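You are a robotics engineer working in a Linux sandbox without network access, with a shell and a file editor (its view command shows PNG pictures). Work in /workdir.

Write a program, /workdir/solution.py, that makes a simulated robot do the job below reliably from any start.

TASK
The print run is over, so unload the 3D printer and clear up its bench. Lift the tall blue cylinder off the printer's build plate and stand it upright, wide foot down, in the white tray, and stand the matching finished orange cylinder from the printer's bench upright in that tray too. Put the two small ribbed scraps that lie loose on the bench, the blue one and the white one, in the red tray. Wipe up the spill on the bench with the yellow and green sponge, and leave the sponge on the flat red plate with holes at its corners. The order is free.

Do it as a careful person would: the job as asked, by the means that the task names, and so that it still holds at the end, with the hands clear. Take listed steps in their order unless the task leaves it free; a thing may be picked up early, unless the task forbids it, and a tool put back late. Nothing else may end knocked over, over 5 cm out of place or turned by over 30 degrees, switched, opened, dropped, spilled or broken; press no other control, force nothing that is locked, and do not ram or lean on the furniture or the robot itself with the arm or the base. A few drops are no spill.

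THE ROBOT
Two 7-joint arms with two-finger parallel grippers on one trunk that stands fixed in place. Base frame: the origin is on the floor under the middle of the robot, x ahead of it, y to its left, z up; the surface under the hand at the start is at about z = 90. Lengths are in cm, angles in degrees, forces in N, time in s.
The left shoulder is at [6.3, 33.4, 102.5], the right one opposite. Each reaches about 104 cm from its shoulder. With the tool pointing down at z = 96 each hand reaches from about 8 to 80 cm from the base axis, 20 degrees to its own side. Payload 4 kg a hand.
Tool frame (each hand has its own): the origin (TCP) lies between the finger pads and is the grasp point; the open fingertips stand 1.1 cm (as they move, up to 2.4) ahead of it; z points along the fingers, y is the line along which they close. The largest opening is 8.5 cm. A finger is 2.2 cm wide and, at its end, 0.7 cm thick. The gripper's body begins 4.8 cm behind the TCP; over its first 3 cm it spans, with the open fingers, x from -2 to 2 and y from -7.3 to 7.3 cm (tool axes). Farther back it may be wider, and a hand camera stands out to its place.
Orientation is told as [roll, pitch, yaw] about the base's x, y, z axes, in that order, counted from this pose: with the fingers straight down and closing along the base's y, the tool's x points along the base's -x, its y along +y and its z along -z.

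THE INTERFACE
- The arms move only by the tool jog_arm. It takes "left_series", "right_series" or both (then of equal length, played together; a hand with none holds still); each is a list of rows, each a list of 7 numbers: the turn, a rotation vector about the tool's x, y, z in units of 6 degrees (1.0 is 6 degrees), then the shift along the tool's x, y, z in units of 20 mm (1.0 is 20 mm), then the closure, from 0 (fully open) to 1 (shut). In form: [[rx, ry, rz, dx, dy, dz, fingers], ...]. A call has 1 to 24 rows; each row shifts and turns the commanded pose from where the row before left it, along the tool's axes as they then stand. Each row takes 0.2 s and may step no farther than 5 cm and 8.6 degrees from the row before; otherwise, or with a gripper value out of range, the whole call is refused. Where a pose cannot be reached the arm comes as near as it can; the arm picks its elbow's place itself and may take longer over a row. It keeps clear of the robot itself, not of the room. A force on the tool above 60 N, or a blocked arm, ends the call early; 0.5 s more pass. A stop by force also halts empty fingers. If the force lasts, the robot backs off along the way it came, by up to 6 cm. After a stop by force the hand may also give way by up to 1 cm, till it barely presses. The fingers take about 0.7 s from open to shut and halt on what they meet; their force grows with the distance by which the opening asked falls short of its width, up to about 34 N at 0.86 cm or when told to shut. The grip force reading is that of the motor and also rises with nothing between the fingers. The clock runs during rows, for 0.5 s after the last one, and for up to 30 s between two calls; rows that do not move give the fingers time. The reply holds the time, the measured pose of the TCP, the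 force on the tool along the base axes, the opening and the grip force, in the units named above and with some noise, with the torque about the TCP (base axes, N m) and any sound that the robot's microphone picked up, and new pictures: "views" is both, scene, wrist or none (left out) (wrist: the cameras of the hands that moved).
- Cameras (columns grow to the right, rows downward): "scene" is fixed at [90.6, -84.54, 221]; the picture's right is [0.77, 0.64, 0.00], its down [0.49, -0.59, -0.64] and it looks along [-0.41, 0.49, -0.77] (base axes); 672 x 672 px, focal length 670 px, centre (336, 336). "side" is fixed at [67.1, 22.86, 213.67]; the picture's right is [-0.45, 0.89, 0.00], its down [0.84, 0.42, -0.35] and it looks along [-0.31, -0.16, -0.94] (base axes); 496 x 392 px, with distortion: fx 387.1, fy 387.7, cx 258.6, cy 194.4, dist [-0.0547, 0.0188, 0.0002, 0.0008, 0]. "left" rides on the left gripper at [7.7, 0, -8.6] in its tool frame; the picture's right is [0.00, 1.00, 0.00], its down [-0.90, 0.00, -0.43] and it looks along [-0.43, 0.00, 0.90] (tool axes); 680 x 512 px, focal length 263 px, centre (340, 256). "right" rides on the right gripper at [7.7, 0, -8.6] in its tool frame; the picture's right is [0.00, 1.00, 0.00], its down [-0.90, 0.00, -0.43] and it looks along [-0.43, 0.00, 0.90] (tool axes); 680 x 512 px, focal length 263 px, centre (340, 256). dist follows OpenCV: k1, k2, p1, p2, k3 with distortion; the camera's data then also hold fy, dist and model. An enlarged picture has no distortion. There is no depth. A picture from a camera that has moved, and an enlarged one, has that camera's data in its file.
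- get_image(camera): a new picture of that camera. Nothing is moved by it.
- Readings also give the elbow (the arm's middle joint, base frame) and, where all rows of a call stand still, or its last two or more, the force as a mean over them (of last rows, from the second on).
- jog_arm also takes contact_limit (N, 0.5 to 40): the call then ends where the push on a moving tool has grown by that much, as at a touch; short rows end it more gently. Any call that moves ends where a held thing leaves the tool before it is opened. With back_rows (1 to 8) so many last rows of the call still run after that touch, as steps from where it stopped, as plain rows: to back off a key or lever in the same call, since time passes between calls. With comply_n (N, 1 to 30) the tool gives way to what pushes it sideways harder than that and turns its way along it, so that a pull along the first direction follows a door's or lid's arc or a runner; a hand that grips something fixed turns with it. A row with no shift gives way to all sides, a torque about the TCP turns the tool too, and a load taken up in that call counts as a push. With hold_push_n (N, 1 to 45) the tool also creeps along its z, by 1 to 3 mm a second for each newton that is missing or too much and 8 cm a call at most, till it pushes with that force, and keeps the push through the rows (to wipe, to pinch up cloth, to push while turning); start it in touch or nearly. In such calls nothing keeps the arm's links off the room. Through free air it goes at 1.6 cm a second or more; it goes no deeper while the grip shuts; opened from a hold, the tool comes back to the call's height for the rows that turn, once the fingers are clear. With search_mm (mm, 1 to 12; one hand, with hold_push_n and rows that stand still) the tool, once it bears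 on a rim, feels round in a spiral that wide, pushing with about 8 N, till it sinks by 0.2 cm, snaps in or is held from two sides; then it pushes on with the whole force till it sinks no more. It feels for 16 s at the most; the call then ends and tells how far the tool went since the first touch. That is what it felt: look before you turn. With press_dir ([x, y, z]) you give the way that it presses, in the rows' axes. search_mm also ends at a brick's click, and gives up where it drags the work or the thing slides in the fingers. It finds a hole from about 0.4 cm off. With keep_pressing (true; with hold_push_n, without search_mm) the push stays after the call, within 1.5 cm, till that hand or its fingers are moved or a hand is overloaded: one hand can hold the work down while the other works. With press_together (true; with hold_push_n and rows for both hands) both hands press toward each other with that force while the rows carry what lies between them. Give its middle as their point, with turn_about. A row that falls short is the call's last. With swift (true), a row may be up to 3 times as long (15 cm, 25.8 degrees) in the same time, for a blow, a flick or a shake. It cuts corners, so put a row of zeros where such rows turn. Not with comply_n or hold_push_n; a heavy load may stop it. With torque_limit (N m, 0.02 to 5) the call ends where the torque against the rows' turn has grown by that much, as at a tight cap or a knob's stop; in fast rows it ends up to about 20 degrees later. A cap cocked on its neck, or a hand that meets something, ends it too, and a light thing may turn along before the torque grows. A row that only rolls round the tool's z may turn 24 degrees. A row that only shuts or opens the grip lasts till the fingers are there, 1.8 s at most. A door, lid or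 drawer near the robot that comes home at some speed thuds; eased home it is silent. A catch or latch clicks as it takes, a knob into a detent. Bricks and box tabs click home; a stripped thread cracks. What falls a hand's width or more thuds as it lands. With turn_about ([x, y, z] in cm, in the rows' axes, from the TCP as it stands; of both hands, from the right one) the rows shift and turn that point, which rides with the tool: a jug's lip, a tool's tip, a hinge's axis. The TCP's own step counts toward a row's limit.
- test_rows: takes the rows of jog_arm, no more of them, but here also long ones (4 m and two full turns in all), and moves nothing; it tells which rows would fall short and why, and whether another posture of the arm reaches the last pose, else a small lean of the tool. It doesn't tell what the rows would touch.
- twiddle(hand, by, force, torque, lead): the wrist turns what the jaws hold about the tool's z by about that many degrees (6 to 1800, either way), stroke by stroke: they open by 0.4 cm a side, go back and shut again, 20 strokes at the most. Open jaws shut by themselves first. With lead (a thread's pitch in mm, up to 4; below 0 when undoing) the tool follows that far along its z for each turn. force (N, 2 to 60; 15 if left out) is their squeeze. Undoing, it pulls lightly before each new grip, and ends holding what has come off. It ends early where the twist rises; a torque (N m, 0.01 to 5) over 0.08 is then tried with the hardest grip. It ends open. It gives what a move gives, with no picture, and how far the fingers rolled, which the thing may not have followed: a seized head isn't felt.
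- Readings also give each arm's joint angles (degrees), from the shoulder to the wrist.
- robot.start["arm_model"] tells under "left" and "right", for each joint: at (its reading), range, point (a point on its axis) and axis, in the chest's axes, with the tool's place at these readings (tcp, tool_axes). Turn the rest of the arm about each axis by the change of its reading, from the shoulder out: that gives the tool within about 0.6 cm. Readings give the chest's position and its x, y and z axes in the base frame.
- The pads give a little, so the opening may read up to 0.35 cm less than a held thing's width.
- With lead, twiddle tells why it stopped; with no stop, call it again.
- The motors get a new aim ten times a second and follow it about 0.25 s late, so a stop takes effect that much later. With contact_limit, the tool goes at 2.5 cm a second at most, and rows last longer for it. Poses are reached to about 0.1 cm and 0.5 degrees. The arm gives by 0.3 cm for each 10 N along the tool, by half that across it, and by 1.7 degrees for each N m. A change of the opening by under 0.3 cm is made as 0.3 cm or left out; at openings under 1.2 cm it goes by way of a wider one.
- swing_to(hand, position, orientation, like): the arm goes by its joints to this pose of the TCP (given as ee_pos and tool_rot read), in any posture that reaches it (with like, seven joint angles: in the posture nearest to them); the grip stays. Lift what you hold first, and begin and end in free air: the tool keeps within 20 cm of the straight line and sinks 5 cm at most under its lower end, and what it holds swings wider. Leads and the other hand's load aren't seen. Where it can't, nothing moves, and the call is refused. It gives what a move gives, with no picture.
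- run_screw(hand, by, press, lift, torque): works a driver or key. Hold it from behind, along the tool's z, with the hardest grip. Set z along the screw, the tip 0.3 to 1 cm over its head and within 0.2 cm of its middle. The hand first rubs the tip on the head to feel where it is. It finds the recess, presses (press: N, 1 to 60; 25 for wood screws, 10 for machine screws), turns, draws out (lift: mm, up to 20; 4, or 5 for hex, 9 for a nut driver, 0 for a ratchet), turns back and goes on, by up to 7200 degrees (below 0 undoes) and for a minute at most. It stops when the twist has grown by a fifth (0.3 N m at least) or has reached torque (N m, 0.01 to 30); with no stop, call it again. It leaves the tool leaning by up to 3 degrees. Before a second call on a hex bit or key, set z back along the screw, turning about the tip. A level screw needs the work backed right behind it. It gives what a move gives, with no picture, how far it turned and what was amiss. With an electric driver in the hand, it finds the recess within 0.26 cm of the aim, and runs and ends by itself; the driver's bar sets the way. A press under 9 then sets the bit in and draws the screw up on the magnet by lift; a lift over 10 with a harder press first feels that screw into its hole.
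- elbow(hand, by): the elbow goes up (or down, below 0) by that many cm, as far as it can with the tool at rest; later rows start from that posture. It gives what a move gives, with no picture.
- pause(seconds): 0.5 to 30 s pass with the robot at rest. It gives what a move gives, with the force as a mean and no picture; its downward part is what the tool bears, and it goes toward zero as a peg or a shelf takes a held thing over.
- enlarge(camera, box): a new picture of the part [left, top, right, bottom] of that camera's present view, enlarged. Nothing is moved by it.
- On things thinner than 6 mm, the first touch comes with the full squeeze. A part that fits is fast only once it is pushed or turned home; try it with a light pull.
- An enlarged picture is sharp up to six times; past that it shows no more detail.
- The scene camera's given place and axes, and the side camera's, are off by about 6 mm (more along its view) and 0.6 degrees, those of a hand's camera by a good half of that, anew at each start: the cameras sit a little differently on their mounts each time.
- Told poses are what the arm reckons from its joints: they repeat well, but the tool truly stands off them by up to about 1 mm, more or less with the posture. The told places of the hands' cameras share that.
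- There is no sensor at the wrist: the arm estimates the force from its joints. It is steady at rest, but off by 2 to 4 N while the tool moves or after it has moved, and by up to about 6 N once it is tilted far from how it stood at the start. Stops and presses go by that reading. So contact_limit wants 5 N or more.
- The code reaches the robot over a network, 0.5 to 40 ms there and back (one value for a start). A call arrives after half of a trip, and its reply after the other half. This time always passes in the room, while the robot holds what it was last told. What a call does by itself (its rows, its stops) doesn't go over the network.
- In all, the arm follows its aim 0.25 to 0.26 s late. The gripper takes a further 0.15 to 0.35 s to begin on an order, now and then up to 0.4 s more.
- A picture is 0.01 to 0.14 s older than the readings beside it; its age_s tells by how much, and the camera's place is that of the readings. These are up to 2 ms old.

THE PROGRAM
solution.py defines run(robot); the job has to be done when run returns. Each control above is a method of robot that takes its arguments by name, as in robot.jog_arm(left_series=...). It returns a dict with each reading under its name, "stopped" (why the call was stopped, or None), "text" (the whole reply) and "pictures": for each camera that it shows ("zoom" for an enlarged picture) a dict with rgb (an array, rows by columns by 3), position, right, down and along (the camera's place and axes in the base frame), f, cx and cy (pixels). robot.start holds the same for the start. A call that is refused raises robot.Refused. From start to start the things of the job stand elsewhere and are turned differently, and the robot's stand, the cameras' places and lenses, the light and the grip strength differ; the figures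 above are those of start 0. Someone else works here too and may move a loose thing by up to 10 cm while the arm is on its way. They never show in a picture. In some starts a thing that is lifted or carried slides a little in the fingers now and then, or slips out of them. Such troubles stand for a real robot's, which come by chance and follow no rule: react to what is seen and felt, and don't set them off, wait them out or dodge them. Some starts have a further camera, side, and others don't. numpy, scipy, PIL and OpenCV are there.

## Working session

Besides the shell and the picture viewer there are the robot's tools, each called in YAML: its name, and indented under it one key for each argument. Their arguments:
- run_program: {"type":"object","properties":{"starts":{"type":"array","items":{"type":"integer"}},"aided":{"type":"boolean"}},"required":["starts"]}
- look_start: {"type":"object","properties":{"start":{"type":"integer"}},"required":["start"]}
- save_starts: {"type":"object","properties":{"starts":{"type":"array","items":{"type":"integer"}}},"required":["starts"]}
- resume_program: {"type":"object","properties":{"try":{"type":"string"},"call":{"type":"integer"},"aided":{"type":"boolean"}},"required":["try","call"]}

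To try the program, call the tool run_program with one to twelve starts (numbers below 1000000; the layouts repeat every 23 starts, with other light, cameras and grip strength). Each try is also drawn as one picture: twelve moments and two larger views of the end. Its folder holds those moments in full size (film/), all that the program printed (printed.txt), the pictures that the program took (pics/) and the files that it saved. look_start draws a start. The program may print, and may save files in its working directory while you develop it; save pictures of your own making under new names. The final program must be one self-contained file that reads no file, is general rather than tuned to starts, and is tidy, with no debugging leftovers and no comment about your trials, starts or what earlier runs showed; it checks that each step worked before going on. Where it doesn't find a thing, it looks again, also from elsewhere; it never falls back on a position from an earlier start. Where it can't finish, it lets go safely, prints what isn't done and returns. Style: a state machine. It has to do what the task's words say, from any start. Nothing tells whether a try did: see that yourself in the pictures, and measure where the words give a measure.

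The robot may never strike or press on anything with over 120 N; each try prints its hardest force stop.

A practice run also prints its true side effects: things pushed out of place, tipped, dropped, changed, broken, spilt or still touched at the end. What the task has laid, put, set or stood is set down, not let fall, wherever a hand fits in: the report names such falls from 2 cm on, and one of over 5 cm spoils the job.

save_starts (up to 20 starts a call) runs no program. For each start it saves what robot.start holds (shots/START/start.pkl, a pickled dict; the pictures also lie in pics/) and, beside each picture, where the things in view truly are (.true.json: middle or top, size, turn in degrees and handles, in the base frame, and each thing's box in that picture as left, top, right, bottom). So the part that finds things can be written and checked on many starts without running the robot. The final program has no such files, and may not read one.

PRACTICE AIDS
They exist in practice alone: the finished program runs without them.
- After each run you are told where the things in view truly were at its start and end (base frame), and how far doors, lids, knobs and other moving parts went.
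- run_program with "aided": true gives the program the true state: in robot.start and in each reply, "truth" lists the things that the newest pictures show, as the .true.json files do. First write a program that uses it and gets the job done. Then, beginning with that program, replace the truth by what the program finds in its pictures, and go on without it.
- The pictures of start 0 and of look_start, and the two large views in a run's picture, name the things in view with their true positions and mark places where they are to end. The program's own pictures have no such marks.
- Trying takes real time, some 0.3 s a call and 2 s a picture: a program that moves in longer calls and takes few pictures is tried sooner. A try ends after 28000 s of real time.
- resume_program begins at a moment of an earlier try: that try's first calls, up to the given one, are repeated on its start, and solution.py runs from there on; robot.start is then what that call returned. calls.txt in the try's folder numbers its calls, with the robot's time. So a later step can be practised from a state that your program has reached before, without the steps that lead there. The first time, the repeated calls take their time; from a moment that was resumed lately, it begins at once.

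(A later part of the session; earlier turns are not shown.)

run_program:
  starts: [300,301,302,303,304,305,306,307,308,309,310,311]

```text
start 300: the program ran to its end; ended at 290 s after 207 calls; force stops 0; side effects: none; picture: runs/038_start300/film.png
truly, at the start (base frame, cm): blue cylinder middle [83.3, 2.7, 106.1], turned -92.0 degrees; finished parts tray top [32.5, -16.3, 90.3], turned 131.0 degrees; printed cylinder middle [35.2, -48.6, 96.8], turned -73.0 degrees; support scrap middle [56.0, -11.7, 90.5], turned 65.0 degrees; scrap tray middle [45.0, 7.0, 91.7], turned -90.0 degrees; support scrap middle [26.5, -35.9, 90.5], turned -110.0 degrees; sponge middle [27.1, 20.7, 91.6]; printed base plate middle [46.7, 24.5, 90.9], turned -177.0 degrees; finished parts tray middle [32.5, -16.3, 91.5], turned 131.0 degrees; cable chain middle [65.5, 8.7, 122.9], slid to 0.0 (shut 0.0, open 5.2); support scrap middle [41.6, 2.9, 90.9], turned 20.0 degrees; support scrap middle [48.9, 7.5, 90.9], turned -26.0 degrees; printer print button middle [61.9, -22.1, 105.2], slid to -0.0 (shut 0.0, open 0.2); printer heat button middle [61.9, -25.3, 105.2], slid to -0.0 (shut 0.0, open 0.2); printer purge button middle [61.9, -28.5, 105.2], slid to -0.0 (shut 0.0, open 0.2); printer home button middle [61.9, -22.1, 102.4], slid to -0.0 (shut 0.0, open 0.2)
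truly, at the end (base frame, cm): blue cylinder middle [29.0, -11.9, 97.2], turned -143.0 degrees; finished parts tray top [32.5, -16.3, 90.3], turned 131.0 degrees; printed cylinder middle [36.2, -20.3, 97.2], turned -22.0 degrees; scrap tray middle [45.0, 7.0, 91.7], turned -90.0 degrees; support scrap middle [44.1, 8.1, 90.9], turned -40.0 degrees; sponge middle [46.9, 24.4, 93.4]; printed base plate middle [46.7, 24.5, 90.9], turned -177.0 degrees
truly, parts that move: cable chain slides from 0 (shut) to 52 (open) mm: 0 at the start, 0 to 0 on the way, 0 at the end; printer print button slides from 0 (shut) to 2 (open) mm: -0 at the start, -0 to -0 on the way, -0 at the end; printer heat button slides from 0 (shut) to 2 (open) mm: -0 at the start, -0 to -0 on the way, -0 at the end; printer purge button slides from 0 (shut) to 2 (open) mm: -0 at the start, -0 to -0 on the way, -0 at the end; printer home button slides from 0 (shut) to 2 (open) mm: -0 at the start, -0 to -0 on the way, -0 at the end; printer bed out button slides from 0 (shut) to 2 (open) mm: -0 at the start, -0 to -0 on the way, -0 at the end; printer stop button slides from 0 (shut) to 2 (open) mm: -0 at the start, -0 to -0 on the way, -0 at the end; printer unload button slides from 0 (shut) to 2 (open) mm: -0 at the start, -0 to -0 on the way, -0 at the end
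The job is done.

start 301: the program ran to its end; ended at 316 s after 214 calls; force stops 0; side effects: none; picture: runs/038_start301/film.png
truly, at the start (base frame, cm): blue cylinder middle [83.3, 7.7, 106.1], turned -92.0 degrees; finished parts tray top [31.8, -21.3, 90.3], turned 178.0 degrees; printed cylinder middle [32.2, -51.9, 96.8], turned -179.0 degrees; support scrap middle [59.5, -4.0, 90.5], turned -30.0 degrees; scrap tray middle [42.7, 9.4, 91.7], turned -1.0 degrees; support scrap middle [24.4, -40.3, 90.5], turned 162.0 degrees; sponge middle [28.3, 39.2, 91.6]; printed base plate middle [42.2, 40.8, 90.9], turned 2.0 degrees; finished parts tray middle [31.8, -21.3, 91.5], turned 178.0 degrees; support scrap middle [42.2, 13.3, 90.9], turned 63.0 degrees; printer print button middle [61.9, -17.1, 105.2], slid to -0.0 (shut 0.0, open 0.2); printer heat button middle [61.9, -20.3, 105.2], slid to -0.0 (shut 0.0, open 0.2); printer purge button middle [61.9, -23.5, 105.2], slid to -0.0 (shut 0.0, open 0.2); cable chain middle [65.5, 13.7, 122.9], slid to 0.0 (shut 0.0, open 5.2); printer home button middle [61.9, -17.1, 102.4], slid to -0.0 (shut 0.0, open 0.2); printer bed out button middle [61.9, -20.3, 102.4], slid to -0.0 (shut 0.0, open 0.2)
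truly, at the end (base frame, cm): blue cylinder middle [37.1, -22.7, 97.2], turned -122.0 degrees; finished parts tray top [31.8, -21.3, 90.3], turned 178.0 degrees; printed cylinder middle [26.3, -21.1, 97.2], turned -109.0 degrees; support scrap middle [39.3, 8.2, 90.9], turned -37.0 degrees; scrap tray middle [42.7, 9.4, 91.7], turned -1.0 degrees; support scrap middle [43.8, 9.4, 90.9], turned -150.0 degrees; sponge middle [42.2, 40.7, 93.4]; printed base plate middle [42.2, 40.8, 90.9], turned 2.0 degrees
truly, parts that move: printer print button slides from 0 (shut) to 2 (open) mm: -0 at the start, -0 to -0 on the way, -0 at the end; printer heat button slides from 0 (shut) to 2 (open) mm: -0 at the start, -0 to -0 on the way, -0 at the end; printer purge button slides from 0 (shut) to 2 (open) mm: -0 at the start, -0 to -0 on the way, -0 at the end; cable chain slides from 0 (shut) to 52 (open) mm: 0 at the start, 0 to 0 on the way, 0 at the end; printer home button slides from 0 (shut) to 2 (open) mm: -0 at the start, -0 to -0 on the way, -0 at the end; printer bed out button slides from 0 (shut) to 2 (open) mm: -0 at the start, -0 to -0 on the way, -0 at the end; printer gantry slides from 0 (shut) to 162 (open) mm: 0 at the start, 0 to 0 on the way, 0 at the end; print head slides from 0 (shut) to 100 (open) mm: 0 at the start, 0 to 0 on the way, 0 at the end
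The job is done.

start 302: the program ran to its end; ended at 370 s after 260 calls; force stops 0; side effects: none; picture: runs/038_start302/film.png
truly, at the start (base frame, cm): blue cylinder middle [83.3, 7.7, 106.1], turned -92.0 degrees; finished parts tray top [29.7, -14.8, 90.3], turned 74.0 degrees; printed cylinder middle [24.2, -46.2, 96.8], turned -143.0 degrees; support scrap middle [57.9, 16.1, 90.5], turned -19.0 degrees; scrap tray middle [47.3, 14.9, 91.7], turned 87.0 degrees; support scrap middle [42.8, -46.8, 90.5], turned 64.0 degrees; sponge middle [30.9, 39.3, 91.6]; printed base plate middle [44.0, 31.0, 90.9], turned -90.0 degrees; finished parts tray middle [29.7, -14.8, 91.5], turned 74.0 degrees; printer print button middle [61.9, -17.1, 105.2], slid to -0.0 (shut 0.0, open 0.2); support scrap middle [43.4, 14.6, 90.9], turned 151.0 degrees; printer heat button middle [61.9, -20.3, 105.2], slid to -0.0 (shut 0.0, open 0.2); printer home button middle [61.9, -17.1, 102.4], slid to -0.0 (shut 0.0, open 0.2); cable chain middle [65.5, 13.7, 122.9], slid to 0.0 (shut 0.0, open 5.2); printer purge button middle [61.9, -23.5, 105.2], slid to -0.0 (shut 0.0, open 0.2); printer bed out button middle [61.9, -20.3, 102.4], slid to -0.0 (shut 0.0, open 0.2)
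truly, at the end (base frame, cm): blue cylinder middle [27.7, -20.0, 97.2], turned 16.0 degrees; finished parts tray top [29.7, -14.8, 90.3], turned 74.0 degrees; printed cylinder middle [31.3, -9.6, 97.2], turned -72.0 degrees; support scrap middle [46.5, 19.1, 90.9], turned 61.0 degrees; scrap tray middle [47.3, 14.9, 91.7], turned 87.0 degrees; support scrap middle [48.6, 13.4, 90.9], turned 140.0 degrees; sponge middle [44.1, 31.0, 93.4]; printed base plate middle [44.0, 31.0, 90.9], turned -90.0 degrees
truly, parts that move: printer print button slides from 0 (shut) to 2 (open) mm: -0 at the start, -0 to -0 on the way, -0 at the end; printer heat button slides from 0 (shut) to 2 (open) mm: -0 at the start, -0 to -0 on the way, -0 at the end; printer home button slides from 0 (shut) to 2 (open) mm: -0 at the start, -0 to -0 on the way, -0 at the end; cable chain slides from 0 (shut) to 52 (open) mm: 0 at the start, 0 to 0 on the way, 0 at the end; printer purge button slides from 0 (shut) to 2 (open) mm: -0 at the start, -0 to -0 on the way, -0 at the end; printer bed out button slides from 0 (shut) to 2 (open) mm: -0 at the start, -0 to -0 on the way, -0 at the end; printer gantry slides from 0 (shut) to 162 (open) mm: 0 at the start, 0 to 0 on the way, 0 at the end; print head slides from 0 (shut) to 100 (open) mm: 0 at the start, 0 to 0 on the way, 0 at the end
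grip (white scrap): the fingers closed to 0.0 cm
set_down (blue cylinder): it met something 1.2 cm above its place
The job is done.

start 303: the program ran to its end; ended at 345 s after 236 calls; force stops 0; side effects: none; picture: runs/038_start303/film.png
truly, at the start (base frame, cm): blue cylinder middle [88.3, 12.7, 106.1], turned -92.0 degrees; finished parts tray top [46.8, -11.3, 90.3], turned 176.0 degrees; printed cylinder middle [43.4, -27.4, 96.8], turned 173.0 degrees; support scrap middle [63.5, 24.1, 90.5], turned 58.0 degrees; scrap tray middle [53.0, 15.0, 91.7], turned 94.0 degrees; support scrap middle [29.7, -17.5, 90.5], turned -50.0 degrees; sponge middle [31.5, 33.1, 91.6]; printed base plate middle [39.7, 51.8, 90.9], turned 74.0 degrees; finished parts tray middle [46.8, -11.3, 91.5], turned 176.0 degrees; printer print button middle [66.9, -12.1, 105.2], slid to -0.0 (shut 0.0, open 0.2); support scrap middle [49.2, 14.2, 90.9], turned 158.0 degrees; printer heat button middle [66.9, -15.3, 105.2], slid to -0.0 (shut 0.0, open 0.2); cable chain middle [70.5, 18.7, 122.9], slid to 0.0 (shut 0.0, open 5.2); printer purge button middle [66.9, -18.5, 105.2], slid to -0.0 (shut 0.0, open 0.2); printer home button middle [66.9, -12.1, 102.4], slid to -0.0 (shut 0.0, open 0.2); printer bed out button middle [66.9, -15.3, 102.4], slid to -0.0 (shut 0.0, open 0.2)
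truly, at the end (base frame, cm): blue cylinder middle [41.1, -10.5, 97.2], turned -92.0 degrees; finished parts tray top [46.8, -11.3, 90.3], turned 176.0 degrees; printed cylinder middle [52.6, -11.7, 97.2], turned -167.0 degrees; support scrap middle [51.5, 18.1, 90.9], turned -31.0 degrees; scrap tray middle [53.0, 15.0, 91.7], turned 94.0 degrees; support scrap middle [53.7, 13.4, 90.9], turned 1.0 degrees; sponge middle [39.9, 51.4, 93.4]; printed base plate middle [39.7, 51.8, 90.9], turned 74.0 degrees
truly, parts that move: printer print button slides from 0 (shut) to 2 (open) mm: -0 at the start, -0 to -0 on the way, -0 at the end; printer heat button slides from 0 (shut) to 2 (open) mm: -0 at the start, -0 to -0 on the way, -0 at the end; cable chain slides from 0 (shut) to 52 (open) mm: 0 at the start, 0 to 0 on the way, 0 at the end; printer purge button slides from 0 (shut) to 2 (open) mm: -0 at the start, -0 to -0 on the way, -0 at the end; printer home button slides from 0 (shut) to 2 (open) mm: -0 at the start, -0 to -0 on the way, -0 at the end; printer bed out button slides from 0 (shut) to 2 (open) mm: -0 at the start, -0 to -0 on the way, -0 at the end; printer gantry slides from 0 (shut) to 162 (open) mm: 0 at the start, 0 to 0 on the way, 0 at the end; print head slides from 0 (shut) to 100 (open) mm: 0 at the start, 0 to 0 on the way, 0 at the end
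wipe (sponge): the arm fell short
The job is done.

start 304: the program ran to its end; ended at 283 s after 201 calls; force stops 0; side effects: none; picture: runs/038_start304/film.png
truly, at the start (base frame, cm): blue cylinder middle [83.3, 7.7, 106.1], turned -92.0 degrees; finished parts tray top [35.8, -13.4, 90.3], turned -161.0 degrees; printed cylinder middle [44.3, -48.0, 96.8], turned -13.0 degrees; support scrap middle [33.4, 1.0, 90.5], turned 159.0 degrees; scrap tray middle [45.3, 9.8, 91.7], turned 76.0 degrees; support scrap middle [34.6, -28.5, 90.5], turned 101.0 degrees; sponge middle [30.2, 43.1, 91.6]; printed base plate middle [37.7, 26.7, 90.9], turned 77.0 degrees; finished parts tray middle [35.8, -13.4, 91.5], turned -161.0 degrees; support scrap middle [41.4, 10.2, 90.9], turned 140.0 degrees; cable chain middle [65.5, 13.7, 122.9], slid to 0.0 (shut 0.0, open 5.2); printer print button middle [61.9, -17.1, 105.2], slid to -0.0 (shut 0.0, open 0.2); printer heat button middle [61.9, -20.3, 105.2], slid to -0.0 (shut 0.0, open 0.2); support scrap middle [49.5, 13.0, 90.9], turned -174.0 degrees; printer purge button middle [61.9, -23.5, 105.2], slid to -0.0 (shut 0.0, open 0.2); printer home button middle [61.9, -17.1, 102.4], slid to -0.0 (shut 0.0, open 0.2)
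truly, at the end (base frame, cm): blue cylinder middle [38.7, -9.8, 97.2], turned -152.0 degrees; finished parts tray top [35.8, -13.4, 90.3], turned -161.0 degrees; printed cylinder middle [30.5, -15.1, 97.2], turned 47.0 degrees; support scrap middle [45.1, 14.0, 90.9], turned -144.0 degrees; scrap tray middle [45.3, 9.8, 91.7], turned 76.0 degrees; support scrap middle [46.1, 8.3, 90.9], turned 120.0 degrees; sponge middle [37.7, 26.7, 93.4]; printed base plate middle [37.7, 26.7, 90.9], turned 77.0 degrees
truly, parts that move: cable chain slides from 0 (shut) to 52 (open) mm: 0 at the start, 0 to 0 on the way, 0 at the end; printer print button slides from 0 (shut) to 2 (open) mm: -0 at the start, -0 to -0 on the way, -0 at the end; printer heat button slides from 0 (shut) to 2 (open) mm: -0 at the start, -0 to -0 on the way, -0 at the end; printer purge button slides from 0 (shut) to 2 (open) mm: -0 at the start, -0 to -0 on the way, -0 at the end; printer home button slides from 0 (shut) to 2 (open) mm: -0 at the start, -0 to -0 on the way, -0 at the end; printer bed out button slides from 0 (shut) to 2 (open) mm: -0 at the start, -0 to -0 on the way, -0 at the end; printer stop button slides from 0 (shut) to 2 (open) mm: -0 at the start, -0 to -0 on the way, -0 at the end; printer unload button slides from 0 (shut) to 2 (open) mm: -0 at the start, -0 to -0 on the way, -0 at the end
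The job is done.

start 305: the program ran to its end; ended at 291 s after 210 calls; force stops 0; side effects: none; picture: runs/038_start305/film.png
truly, at the start (base frame, cm): blue cylinder middle [83.3, 12.7, 106.1], turned -92.0 degrees; finished parts tray top [33.3, -6.9, 90.3], turned -2.0 degrees; printed cylinder middle [24.6, -48.8, 96.8], turned -63.0 degrees; support scrap middle [49.7, 0.3, 90.5], turned -5.0 degrees; scrap tray middle [45.3, 21.9, 91.7], turned -153.0 degrees; support scrap middle [32.4, -51.7, 90.5], turned -107.0 degrees; sponge middle [23.0, 41.1, 91.6]; printed base plate middle [41.1, 47.7, 90.9], turned 114.0 degrees; finished parts tray middle [33.3, -6.9, 91.5], turned -2.0 degrees; printer print button middle [61.9, -12.1, 105.2], slid to -0.0 (shut 0.0, open 0.2); support scrap middle [40.1, 23.0, 90.9], turned -43.0 degrees; printer heat button middle [61.9, -15.3, 105.2], slid to -0.0 (shut 0.0, open 0.2); printer purge button middle [61.9, -18.5, 105.2], slid to -0.0 (shut 0.0, open 0.2); printer home button middle [61.9, -12.1, 102.4], slid to -0.0 (shut 0.0, open 0.2); printer bed out button middle [61.9, -15.3, 102.4], slid to -0.0 (shut 0.0, open 0.2); printer stop button middle [61.9, -18.5, 102.4], slid to -0.0 (shut 0.0, open 0.2)
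truly, at the end (base frame, cm): blue cylinder middle [38.4, -5.8, 97.2], turned -72.0 degrees; finished parts tray top [33.3, -6.9, 90.3], turned -2.0 degrees; printed cylinder middle [27.9, -6.8, 97.2], turned 17.0 degrees; support scrap middle [42.8, 19.3, 90.9], turned 40.0 degrees; scrap tray middle [45.3, 21.9, 91.7], turned -153.0 degrees; support scrap middle [45.0, 23.4, 90.9], turned 18.0 degrees; sponge middle [41.1, 47.8, 93.4]; printed base plate middle [41.1, 47.7, 90.9], turned 114.0 degrees
truly, parts that move: printer print button slides from 0 (shut) to 2 (open) mm: -0 at the start, -0 to -0 on the way, -0 at the end; printer heat button slides from 0 (shut) to 2 (open) mm: -0 at the start, -0 to -0 on the way, -0 at the end; printer purge button slides from 0 (shut) to 2 (open) mm: -0 at the start, -0 to -0 on the way, -0 at the end; printer home button slides from 0 (shut) to 2 (open) mm: -0 at the start, -0 to -0 on the way, -0 at the end; printer bed out button slides from 0 (shut) to 2 (open) mm: -0 at the start, -0 to -0 on the way, -0 at the end; printer stop button slides from 0 (shut) to 2 (open) mm: -0 at the start, -0 to -0 on the way, -0 at the end; cable chain slides from 0 (shut) to 52 (open) mm: 0 at the start, 0 to 0 on the way, 0 at the end; printer gantry slides from 0 (shut) to 162 (open) mm: 0 at the start, 0 to 0 on the way, 0 at the end
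The job is done.

start 306: the program ran to its end; ended at 306 s after 212 calls; force stops 0; side effects: none; picture: runs/038_start306/film.png
truly, at the start (base frame, cm): blue cylinder middle [83.3, 7.7, 106.1], turned -92.0 degrees; finished parts tray top [34.6, -17.2, 90.3], turned -157.0 degrees; printed cylinder middle [26.0, -41.5, 96.8], turned -30.0 degrees; support scrap middle [42.2, 1.2, 90.5], turned -144.0 degrees; scrap tray middle [45.6, 14.8, 91.7], turned -12.0 degrees; support scrap middle [48.3, -37.2, 90.5], turned -35.0 degrees; sponge middle [23.5, 42.3, 91.6]; printed base plate middle [36.4, 39.0, 90.9], turned -24.0 degrees; finished parts tray middle [34.6, -17.2, 91.5], turned -157.0 degrees; printer print button middle [61.9, -17.1, 105.2], slid to -0.0 (shut 0.0, open 0.2); printer heat button middle [61.9, -20.3, 105.2], slid to -0.0 (shut 0.0, open 0.2); printer home button middle [61.9, -17.1, 102.4], slid to -0.0 (shut 0.0, open 0.2); printer purge button middle [61.9, -23.5, 105.2], slid to -0.0 (shut 0.0, open 0.2); cable chain middle [65.5, 13.7, 122.9], slid to 0.0 (shut 0.0, open 5.2); printer bed out button middle [61.9, -20.3, 102.4], slid to -0.0 (shut 0.0, open 0.2); printer unload button middle [61.9, -17.1, 99.7], slid to -0.0 (shut 0.0, open 0.2)
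truly, at the end (base frame, cm): blue cylinder middle [38.7, -13.4, 97.2], turned -152.0 degrees; finished parts tray top [34.6, -17.2, 90.3], turned -157.0 degrees; printed cylinder middle [29.5, -19.4, 97.2], turned 20.0 degrees; support scrap middle [42.0, 14.2, 90.9], turned -91.0 degrees; scrap tray middle [45.6, 14.8, 91.7], turned -12.0 degrees; support scrap middle [45.9, 14.6, 90.9], turned 30.0 degrees; sponge middle [36.5, 39.1, 93.4]; printed base plate middle [36.4, 39.0, 90.9], turned -24.0 degrees
truly, parts that move: printer print button slides from 0 (shut) to 2 (open) mm: -0 at the start, -0 to -0 on the way, -0 at the end; printer heat button slides from 0 (shut) to 2 (open) mm: -0 at the start, -0 to -0 on the way, -0 at the end; printer home button slides from 0 (shut) to 2 (open) mm: -0 at the start, -0 to -0 on the way, -0 at the end; printer purge button slides from 0 (shut) to 2 (open) mm: -0 at the start, -0 to -0 on the way, -0 at the end; cable chain slides from 0 (shut) to 52 (open) mm: 0 at the start, 0 to 0 on the way, 0 at the end; printer bed out button slides from 0 (shut) to 2 (open) mm: -0 at the start, -0 to -0 on the way, -0 at the end; printer unload button slides from 0 (shut) to 2 (open) mm: -0 at the start, -0 to -0 on the way, -0 at the end; printer gantry slides from 0 (shut) to 162 (open) mm: 0 at the start, 0 to 0 on the way, 0 at the end
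The job is done.

start 307: the program ran to its end; ended at 311 s after 214 calls; force stops 0; side effects: none; picture: runs/038_start307/film.png
truly, at the start (base frame, cm): blue cylinder middle [78.3, 7.7, 106.1], turned -92.0 degrees; finished parts tray top [30.1, -14.1, 90.3], turned 144.0 degrees; printed cylinder middle [32.1, -56.6, 96.8], turned 14.0 degrees; support scrap middle [52.2, -2.1, 90.5], turned 170.0 degrees; scrap tray middle [39.0, 15.0, 91.7], turned 168.0 degrees; support scrap middle [25.5, -49.3, 90.5], turned 138.0 degrees; sponge middle [30.1, 44.0, 91.6]; printed base plate middle [38.0, 29.6, 90.9], turned -10.0 degrees; cable chain middle [60.5, 13.7, 122.9], slid to 0.0 (shut 0.0, open 5.2); printer print button middle [56.9, -17.1, 105.2], slid to -0.0 (shut 0.0, open 0.2); printer heat button middle [56.9, -20.3, 105.2], slid to -0.0 (shut 0.0, open 0.2); printer purge button middle [56.9, -23.5, 105.2], slid to -0.0 (shut 0.0, open 0.2); printer home button middle [56.9, -17.1, 102.4], slid to -0.0 (shut 0.0, open 0.2); printer bed out button middle [56.9, -20.3, 102.4], slid to -0.0 (shut 0.0, open 0.2); support scrap middle [35.6, 19.1, 90.9], turned -82.0 degrees; finished parts tray middle [30.1, -14.1, 91.5], turned 144.0 degrees
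truly, at the end (base frame, cm): blue cylinder middle [33.2, -18.1, 97.2], turned -142.0 degrees; finished parts tray top [30.1, -14.1, 90.3], turned 144.0 degrees; printed cylinder middle [25.6, -10.6, 97.2], turned 104.0 degrees; support scrap middle [41.3, 15.5, 90.9], turned -110.0 degrees; scrap tray middle [39.0, 15.0, 91.7], turned 168.0 degrees; support scrap middle [37.7, 16.2, 90.9], turned -130.0 degrees; sponge middle [37.6, 29.4, 93.4]; printed base plate middle [38.0, 29.6, 90.9], turned -10.0 degrees; sanding block middle [50.5, 64.0, 91.5], turned -32.0 degrees
truly, parts that move: cable chain slides from 0 (shut) to 52 (open) mm: 0 at the start, 0 to 0 on the way, 0 at the end; printer print button slides from 0 (shut) to 2 (open) mm: -0 at the start, -0 to -0 on the way, -0 at the end; printer heat button slides from 0 (shut) to 2 (open) mm: -0 at the start, -0 to -0 on the way, -0 at the end; printer purge button slides from 0 (shut) to 2 (open) mm: -0 at the start, -0 to -0 on the way, -0 at the end; printer home button slides from 0 (shut) to 2 (open) mm: -0 at the start, -0 to -0 on the way, -0 at the end; printer bed out button slides from 0 (shut) to 2 (open) mm: -0 at the start, -0 to -0 on the way, -0 at the end; printer stop button slides from 0 (shut) to 2 (open) mm: -0 at the start, -0 to -0 on the way, -0 at the end; printer unload button slides from 0 (shut) to 2 (open) mm: -0 at the start, -0 to -0 on the way, -0 at the end
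The job is done.

start 308: the program ran to its end; ended at 446 s after 330 calls; force stops 0; side effects: none; picture: runs/038_start308/film.png
truly, at the start (base frame, cm): blue cylinder middle [83.3, 2.7, 106.1], turned -92.0 degrees; finished parts tray top [32.3, -14.1, 90.3], turned -90.0 degrees; printed cylinder middle [30.2, -47.8, 96.8], turned 16.0 degrees; support scrap middle [46.1, -28.2, 90.5], turned -47.0 degrees; scrap tray middle [45.0, 7.0, 91.7], turned -90.0 degrees; support scrap middle [41.9, -48.4, 90.5], turned 21.0 degrees; sponge middle [26.3, 39.1, 91.6]; printed base plate middle [39.8, 25.3, 90.9], turned -169.0 degrees; printer heat button middle [61.9, -25.3, 105.2], slid to -0.0 (shut 0.0, open 0.2); printer print button middle [61.9, -22.1, 105.2], slid to -0.0 (shut 0.0, open 0.2); printer purge button middle [61.9, -28.5, 105.2], slid to -0.0 (shut 0.0, open 0.2); cable chain middle [65.5, 8.7, 122.9], slid to 0.0 (shut 0.0, open 5.2); printer bed out button middle [61.9, -25.3, 102.4], slid to -0.0 (shut 0.0, open 0.2); printer home button middle [61.9, -22.1, 102.4], slid to -0.0 (shut 0.0, open 0.2); printer stop button middle [61.9, -28.5, 102.4], slid to -0.0 (shut 0.0, open 0.2); printer load button middle [61.9, -25.3, 99.7], slid to -0.0 (shut 0.0, open 0.2)
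truly, at the end (base frame, cm): blue cylinder middle [33.9, -19.3, 97.2], turned -152.0 degrees; finished parts tray top [32.3, -14.1, 90.3], turned -90.0 degrees; printed cylinder middle [32.5, -8.6, 97.2], turned 83.0 degrees; support scrap middle [46.4, 9.2, 90.9], turned -10.0 degrees; scrap tray middle [45.0, 7.0, 91.7], turned -90.0 degrees; support scrap middle [43.7, 5.7, 90.9], turned 60.0 degrees; sponge middle [39.9, 25.2, 93.4]; printed base plate middle [39.8, 25.3, 90.9], turned -169.0 degrees
truly, parts that move: printer heat button slides from 0 (shut) to 2 (open) mm: -0 at the start, -0 to -0 on the way, -0 at the end; printer print button slides from 0 (shut) to 2 (open) mm: -0 at the start, -0 to -0 on the way, -0 at the end; printer purge button slides from 0 (shut) to 2 (open) mm: -0 at the start, -0 to -0 on the way, -0 at the end; cable chain slides from 0 (shut) to 52 (open) mm: 0 at the start, 0 to 0 on the way, 0 at the end; printer bed out button slides from 0 (shut) to 2 (open) mm: -0 at the start, -0 to -0 on the way, -0 at the end; printer home button slides from 0 (shut) to 2 (open) mm: -0 at the start, -0 to -0 on the way, -0 at the end; printer stop button slides from 0 (shut) to 2 (open) mm: -0 at the start, -0 to -0 on the way, -0 at the end; printer load button slides from 0 (shut) to 2 (open) mm: -0 at the start, -0 to -0 on the way, -0 at the end
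carry (orange cylinder): stopped in row 9 (right hand): the held thing
carry (orange cylinder): the white tray is nowhere to be seen
The job is done.

start 309: the program ran to its end; ended at 330 s after 219 calls; force stops 0; side effects: none; picture: runs/038_start309/film.png
truly, at the start (base frame, cm): blue cylinder middle [78.3, 2.7, 106.1], turned -92.0 degrees; finished parts tray top [36.9, -21.3, 90.3], turned 1.0 degrees; printed cylinder middle [20.0, -48.1, 96.8], turned -173.0 degrees; support scrap middle [29.4, -8.1, 90.5], turned -106.0 degrees; scrap tray middle [39.9, 9.9, 91.7], turned -12.0 degrees; support scrap middle [25.2, -62.0, 90.5], turned 167.0 degrees; sponge middle [22.8, 36.6, 91.6]; printed base plate middle [37.5, 24.0, 90.9], turned -6.0 degrees; cable chain middle [60.5, 8.7, 122.9], slid to 0.0 (shut 0.0, open 5.2); printer print button middle [56.9, -22.1, 105.2], slid to -0.0 (shut 0.0, open 0.2); printer heat button middle [56.9, -25.3, 105.2], slid to -0.0 (shut 0.0, open 0.2); finished parts tray middle [36.9, -21.3, 91.5], turned 1.0 degrees; support scrap middle [43.2, 5.8, 90.9], turned 98.0 degrees; support scrap middle [40.2, 13.8, 90.9], turned 52.0 degrees; printer purge button middle [56.9, -28.5, 105.2], slid to -0.0 (shut 0.0, open 0.2); printer home button middle [56.9, -22.1, 102.4], slid to -0.0 (shut 0.0, open 0.2)
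truly, at the end (base frame, cm): blue cylinder middle [42.5, -20.9, 97.2], turned -112.0 degrees; finished parts tray top [36.9, -21.3, 90.3], turned 1.0 degrees; printed cylinder middle [31.5, -21.3, 97.2], turned -113.0 degrees; support scrap middle [36.3, 9.2, 90.9], turned -90.0 degrees; scrap tray middle [39.9, 9.9, 91.7], turned -12.0 degrees; support scrap middle [39.9, 8.7, 90.9], turned -80.0 degrees; sponge middle [37.6, 23.9, 93.4]; printed base plate middle [37.5, 24.0, 90.9], turned -6.0 degrees; sanding block middle [50.5, 59.0, 91.5], turned -32.0 degrees; memory stick middle [50.0, -39.2, 93.0], turned -90.0 degrees
truly, parts that move: cable chain slides from 0 (shut) to 52 (open) mm: 0 at the start, 0 to 0 on the way, 0 at the end; printer print button slides from 0 (shut) to 2 (open) mm: -0 at the start, -0 to -0 on the way, -0 at the end; printer heat button slides from 0 (shut) to 2 (open) mm: -0 at the start, -0 to -0 on the way, -0 at the end; printer purge button slides from 0 (shut) to 2 (open) mm: -0 at the start, -0 to -0 on the way, -0 at the end; printer home button slides from 0 (shut) to 2 (open) mm: -0 at the start, -0 to -0 on the way, -0 at the end; printer bed out button slides from 0 (shut) to 2 (open) mm: -0 at the start, -0 to -0 on the way, -0 at the end; printer stop button slides from 0 (shut) to 2 (open) mm: -0 at the start, -0 to -0 on the way, -0 at the end; printer unload button slides from 0 (shut) to 2 (open) mm: -0 at the start, -0 to -0 on the way, -0 at the end
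The job is done.

start 310: the program ran to its end; ended at 292 s after 207 calls; force stops 0; side effects: none; picture: runs/038_start310/film.png
truly, at the start (base frame, cm): blue cylinder middle [78.3, 7.7, 106.1], turned -92.0 degrees; finished parts tray top [27.7, -12.4, 90.3], turned 42.0 degrees; printed cylinder middle [24.4, -48.4, 96.8], turned -9.0 degrees; support scrap middle [55.7, -5.7, 90.5], turned 85.0 degrees; scrap tray middle [40.0, 13.1, 91.7], turned -126.0 degrees; support scrap middle [29.7, -39.3, 90.5], turned -98.0 degrees; sponge middle [28.0, 35.3, 91.6]; printed base plate middle [38.8, 32.8, 90.9], turned 89.0 degrees; cable chain middle [60.5, 13.7, 122.9], slid to 0.0 (shut 0.0, open 5.2); printer print button middle [56.9, -17.1, 105.2], slid to -0.0 (shut 0.0, open 0.2); printer heat button middle [56.9, -20.3, 105.2], slid to -0.0 (shut 0.0, open 0.2); printer purge button middle [56.9, -23.5, 105.2], slid to -0.0 (shut 0.0, open 0.2); support scrap middle [34.8, 11.8, 90.9], turned -16.0 degrees; printer home button middle [56.9, -17.1, 102.4], slid to -0.0 (shut 0.0, open 0.2); printer bed out button middle [56.9, -20.3, 102.4], slid to -0.0 (shut 0.0, open 0.2); printer stop button middle [56.9, -23.5, 102.4], slid to -0.0 (shut 0.0, open 0.2)
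truly, at the end (base frame, cm): blue cylinder middle [30.8, -7.0, 97.2], turned -144.0 degrees; finished parts tray top [27.7, -12.4, 90.3], turned 42.0 degrees; printed cylinder middle [23.8, -16.3, 97.2], turned 72.0 degrees; support scrap middle [41.0, 16.8, 90.9], turned 130.0 degrees; scrap tray middle [40.0, 13.1, 91.7], turned -126.0 degrees; support scrap middle [39.3, 12.3, 90.9], turned -40.0 degrees; sponge middle [38.8, 33.1, 93.4]; printed base plate middle [38.8, 32.8, 90.9], turned 89.0 degrees; sanding block middle [50.5, 64.0, 91.5], turned -32.0 degrees
truly, parts that move: cable chain slides from 0 (shut) to 52 (open) mm: 0 at the start, 0 to 0 on the way, 0 at the end; printer print button slides from 0 (shut) to 2 (open) mm: -0 at the start, -0 to -0 on the way, -0 at the end; printer heat button slides from 0 (shut) to 2 (open) mm: -0 at the start, -0 to -0 on the way, -0 at the end; printer purge button slides from 0 (shut) to 2 (open) mm: -0 at the start, -0 to -0 on the way, -0 at the end; printer home button slides from 0 (shut) to 2 (open) mm: -0 at the start, -0 to -0 on the way, -0 at the end; printer bed out button slides from 0 (shut) to 2 (open) mm: -0 at the start, -0 to -0 on the way, -0 at the end; printer stop button slides from 0 (shut) to 2 (open) mm: -0 at the start, -0 to -0 on the way, -0 at the end; printer unload button slides from 0 (shut) to 2 (open) mm: -0 at the start, -0 to -0 on the way, -0 at the end
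The job is done.

start 311: the program ran to its end; ended at 324 s after 219 calls; force stops 0; side effects: none; picture: runs/038_start311/film.png
truly, at the start (base frame, cm): blue cylinder middle [83.3, 7.7, 106.1], turned -92.0 degrees; finished parts tray top [39.2, -13.6, 90.3], turned -87.0 degrees; printed cylinder middle [34.5, -37.9, 96.8], turned -64.0 degrees; support scrap middle [54.8, -3.1, 90.5], turned 132.0 degrees; scrap tray middle [45.4, 16.3, 91.7], turned -174.0 degrees; support scrap middle [27.4, -53.6, 90.5], turned 122.0 degrees; sponge middle [28.9, 37.4, 91.6]; printed base plate middle [42.4, 35.8, 90.9], turned 79.0 degrees; finished parts tray middle [39.2, -13.6, 91.5], turned -87.0 degrees; support scrap middle [40.9, 19.2, 90.9], turned -64.0 degrees; printer print button middle [61.9, -17.1, 105.2], slid to -0.0 (shut 0.0, open 0.2); printer heat button middle [61.9, -20.3, 105.2], slid to -0.0 (shut 0.0, open 0.2); support scrap middle [46.3, 12.5, 90.9], turned -110.0 degrees; printer purge button middle [61.9, -23.5, 105.2], slid to -0.0 (shut 0.0, open 0.2); printer home button middle [61.9, -17.1, 102.4], slid to -0.0 (shut 0.0, open 0.2); cable chain middle [65.5, 13.7, 122.9], slid to 0.0 (shut 0.0, open 5.2)
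truly, at the end (base frame, cm): blue cylinder middle [37.2, -19.5, 97.2], turned -102.0 degrees; finished parts tray top [39.2, -13.6, 90.3], turned -87.0 degrees; printed cylinder middle [38.8, -8.3, 97.2], turned -14.0 degrees; support scrap middle [47.8, 17.9, 90.9], turned 130.0 degrees; scrap tray middle [45.4, 16.3, 91.7], turned -174.0 degrees; support scrap middle [44.3, 15.8, 90.9], turned -131.0 degrees; sponge middle [42.5, 35.8, 93.4]; printed base plate middle [42.4, 35.8, 90.9], turned 79.0 degrees
truly, parts that move: printer print button slides from 0 (shut) to 2 (open) mm: -0 at the start, -0 to -0 on the way, -0 at the end; printer heat button slides from 0 (shut) to 2 (open) mm: -0 at the start, -0 to -0 on the way, -0 at the end; printer purge button slides from 0 (shut) to 2 (open) mm: -0 at the start, -0 to -0 on the way, -0 at the end; printer home button slides from 0 (shut) to 2 (open) mm: -0 at the start, -0 to -0 on the way, -0 at the end; cable chain slides from 0 (shut) to 52 (open) mm: 0 at the start, 0 to 0 on the way, 0 at the end; printer gantry slides from 0 (shut) to 162 (open) mm: 0 at the start, 0 to 0 on the way, 0 at the end; print head slides from 0 (shut) to 100 (open) mm: 0 at the start, 0 to 0 on the way, 0 at the end; printer bed out button slides from 0 (shut) to 2 (open) mm: -0 at the start, -0 to -0 on the way, -0 at the end
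The job is done.
```

```bash
cd /workdir && for r in 302 303 308; do echo "#### $r"; grep -v "UNTWIST\|clutter\|litter" runs/038_start$r/log.txt | grep -B9 -A14 "SETBACK" | cut -c1-190; done
```

```text
#### 302
  find white scrap [ 42.75 -46.75  90.  ] yaw 73 area 4.6 | [[((3.2), ([ 43., -47.]), 4.6)]]
== REACH white scrap call 31 cpu 3
  fingers 4.08 4.03 z 109.88
  grasp right [ 42.75 -46.75  92.64 270.06   0.     0.  ] open 4.08 room 3.0 0.5s
== GRIP white scrap call 34 cpu 4
 look 035_right [43, -47, 100, 270, 0, 0] w 4.03 j [11, 16, 40, 101, -11, 67, 103]
  find white scrap [ 42.84 -46.71  90.  ] yaw 70 area 5.3 | [[((3.5), ([ 43., -47.]), 5.3)]]
  feel left 0.04 [ 42.86 -46.7   92.67]
  fingers 0 0.0 z 92.68
!! SETBACK the fingers closed to 0.0 cm
PRINT grip (white scrap): the fingers closed to 0.0 cm
== RECOVER white scrap call 38 cpu 4
  fingers 0.5 0.6 z 92.68
== CHOOSE white scrap call 43 cpu 4
== FIND white scrap call 43 cpu 4
 look 048_left [51, 16, 117, 42, 0, 0] w 8.53 j [30, 24, 17, 54, -7, 102, 144]
  find red tray [47.31 14.82 90.  ] yaw 86 | [(0.94)]
 look 053_right [41, -50, 110, 266, 0, 0] w 0.6 j [9, 12, 45, 86, -9, 86, 96]
  find white scrap [ 34.45 -52.28  90.  ] yaw 57 area 5.0 | [[((3.1), ([ 34., -52.]), 5.0)]]
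 look 056_right [31, -55, 110, 260, 0, 0] w 0.6 j [6, 2, 50, 95, -2, 83, 84]
  find white scrap [ 34.46 -52.13  90.  ] yaw 49 area 4.9 | [[((3.2), ([ 34., -52.]), 4.9)]]
== REACH white scrap call 56 cpu 5
  fingers 4.24 4.29 z 110.02
  grasp right [ 34.46 -52.14  92.64 263.59   0.     0.  ] open 4.24 room 3.0 0.4s
--
  fingers 0 3.04 z 109.73
== CARRY blue cylinder call 187 cpu 23
  place ([29.4, -20.0, 100.8, 216.4, 29.2, -80.8], 0.85, 4.1) 0.4s
 look 191_right [29, -20, 107, 216, 29, -81] w 3.04 j [79, 39, 10, 107, 40, 110, 26]
  in hand (array([0., 0., 0.]), array([0., 0., 0.])) [0.89, 0.97]
== SET_DOWN blue cylinder call 191 cpu 24
  feel left 0.01 [ 29.38 -20.   102.01]
  stop row 3 (right hand): the force on the tool changed by as much as  [ 29.38 -20.02 102.01] w 3.04
  feel left 2.7 [ 29.38 -20.02 102.01]
!! SETBACK it met something 1.2 cm above its place
PRINT set_down (blue cylinder): it met something 1.2 cm above its place
== RECOVER blue cylinder call 193 cpu 24
== CARRY blue cylinder call 197 cpu 24
  place ([27.8, -20.8, 100.8, 133.4, -14.8, 84.6], 1.67, 1.6) 0.3s
 look 206_right [28, -21, 107, 134, -15, 85] w 3.04 j [-4, 36, 42, 129, -44, 118, 2]
  in hand (array([ 1.28, -0.  ,  0.05]), array([-0., -1., -0.])) [0.88, 0.96]
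== SET_DOWN blue cylinder call 206 cpu 24
  feel left 0.08 [ 27.85 -20.84 103.26]
  stop row 14 (right hand): the force on the tool changed by as much as [ 27.91 -20.74 102.02] w 3.04
  feel left 1.38 [ 27.91 -20.74 102.02]
  fingers 6.0 6.03 z 102.02
== CHECK blue cylinder call 210 cpu 24
 look 215_right [25, -19, 122, 122, 0, 0] w 6.03 j [16, -10, -15, 83, -2, 106, -51]
  find blue cylinder [ 27.77 -20.04  90.38] yaw 0 | [(0.94)]
#### 303
  INWARD [31.85 33.   94.5 ] [35.02 33.   94.5 ]
 look 101_left [35, 33, 102, 153, 0, 0] w 4.99 j [-2, 0, -1, 112, 0, 68, 28]
  in hand (array([0., 0., 0.]), array([0., 0., 0.])) [0.88, 0.92]
== WIPE sponge call 101 cpu 13
  stop row 11 (left hand): the force on the tool changed by as much as  [35.73 24.09 93.2 ] w 5.04
  feel left 0.69 [35.73 24.09 93.2 ]
  stroke [35.71 24.13 93.21] [32.21 11.09 93.21]
  stop row 5 (left hand): the force on the tool changed by as much as w [35.7  24.14 93.84] w 4.99
  feel left 1.33 [35.7  24.14 93.84]
!! SETBACK the arm fell short
PRINT wipe (sponge): the arm fell short
== RECOVER sponge call 113 cpu 14
 look 117_left [32, 11, 93, 206, 0, 0] w 5.04 j [27, 14, -15, 115, 5, 51, -30]
  in hand (array([0., 0., 0.]), array([0., 0., 0.])) [0.76, 0.83]
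== WIPE sponge call 118 cpu 14
  stop row 12 (left hand): the force on the tool changed by as much as  [34.47 23.99 93.02] w 5.04
  feel left 0.52 [34.47 23.99 93.02]
  stroke [34.4  23.99 93.21] [34.4  10.99 93.21]
  stop row 11 (left hand): the force on the tool changed by as much as  [34.45 24.   92.93] w 5.04
  feel left 0.42 [34.45 24.   92.93]
  stroke [34.4  23.99 93.21] [34.4  10.99 93.21]
 look 135_left [26, 20, 109, 195, 0, 1] w 4.99 j [17, -10, -13, 108, -2, 82, -9]
  in hand (array([0., 0., 0.]), array([0., 0., 0.])) [0.93, 0.95]
  clean True
#### 308
== GRIP orange cylinder call 178 cpu 15
 look 179_right [31, -48, 110, 240, 0, 0] w 7.53 j [42, -12, 61, 101, 11, 85, 47]
  find orange cylinder [ 30.5  -47.68  90.  ] yaw 0 | [(0.84)]
 look 181_right [30, -48, 107, 240, 0, 0] w 7.53 j [44, -12, 63, 107, 11, 79, 47]
  find orange cylinder [ 30.47 -47.74  90.  ] yaw 0 | [(0.85)]
  feel left 0.06 [ 30.49 -47.69 100.58]
  fingers 0 3.08 z 100.62
== CARRY orange cylinder call 186 cpu 16
  stop row 9 (right hand): the held thing left the tool; the commanded  [ 44.91 -38.42 107.45] w 0.0
!! SETBACK stopped in row 9 (right hand): the held thing left the tool; the commanded pose is now the measured one
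PRINT carry (orange cylinder): stopped in row 9 (right hand): the held thing left the tool; the commanded pose is now the measured one
== RECOVER orange cylinder call 188 cpu 16
  fingers 6.0 6.05 z 107.45
== CHOOSE orange cylinder call 193 cpu 16
== FIND orange cylinder call 193 cpu 16
 look 196_right [33, -16, 122, 247, 0, 0] w 5.99 j [73, 1, 43, 74, 0, 106, 69]
  find white tray [ 32.15 -13.7   90.  ] yaw 90 | []
 look 202_right [42, -40, 121, 231, 0, 0] w 5.99 j [6, 9, 23, 66, -4, 106, 56]
  find orange cylinder [ 42.42 -50.17  93.05] yaw 64 axis [-0.43 -0.89 -0.12] | [(0.7), (0.7), (0.79)]
 look 205_right [36, -58, 115, 219, 0, 0] w 6.05 j [-12, 10, 36, 78, -6, 94, 47]
  find orange cylinder [ 42.63 -49.62  93.05] yaw 64 axis [-0.43 -0.89 -0.12] | [(0.86)]
== REACH orange cylinder call 205 cpu 17
  fingers 6.5 6.51 z 115.07
  grasp right [ 37.81 -59.5   92.85 307.73  19.73  40.45] open 6.5 room 3.0 0.7s
--
 look 259_right [31, -23, 122, 238, 0, 0] w 3.08 j [4, -4, -15, 78, -1, 106, 60]
  in hand (array([0., 0., 0.]), array([0., 0., 0.])) [0.88, 0.92]
  find white tray None | [(0.88), (0.92)]
 look 262_right [37, 21, 117, 241, 10, 23] w 3.08 j [42, 29, -35, 55, 18, 74, 49]
  in hand (array([0., 0., 0.]), array([0., 0., 0.])) [0.82, 0.85]
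  find white tray None | [(0.82), (0.85)]
 look 265_right [52, 27, 119, 327, 26, 31] w 3.08 j [39, 41, -43, 40, 39, 66, 133]
  in hand (array([0., 0., 0.]), array([0., 0., 0.])) [0.83, 0.87]
  find white tray None | [(0.83), (0.87)]
!! SETBACK the white tray is nowhere to be seen
PRINT carry (orange cylinder): the white tray is nowhere to be seen
== RECOVER orange cylinder call 265 cpu 22
== CARRY orange cylinder call 268 cpu 22
  place ([31.3, -8.2, 101.4, 239.7, 39.9, -33.5], 2.7, 0.7) 0.2s
 look 271_right [31, -8, 108, 240, 40, -33] w 3.08 j [63, 21, -24, 100, 47, 98, 43]
  in hand (array([0., 0., 0.]), array([0., 0., 0.])) [0.84, 0.88]
  find white tray None | [(0.84), (0.88)]
 look 274_right [31, -23, 122, 238, 0, 0] w 3.08 j [27, -5, 5, 78, 0, 107, 58]
  in hand (array([0., 0., 0.]), array([0., 0., 0.])) [0.88, 0.93]
  find white tray None | [(0.88), (0.93)]
 look 277_right [31, -23, 122, 238, 0, 0] w 3.08 j [27, -5, 5, 80, 0, 106, 58]
  in hand (array([0., 0., 0.]), array([0., 0., 0.])) [0.88, 0.93]
  find white tray None | [(0.88), (0.93)]
 look 280_right [36, -18, 122, 233, 0, 0] w 3.08 j [29, 4, 3, 71, 0, 106, 54]
```

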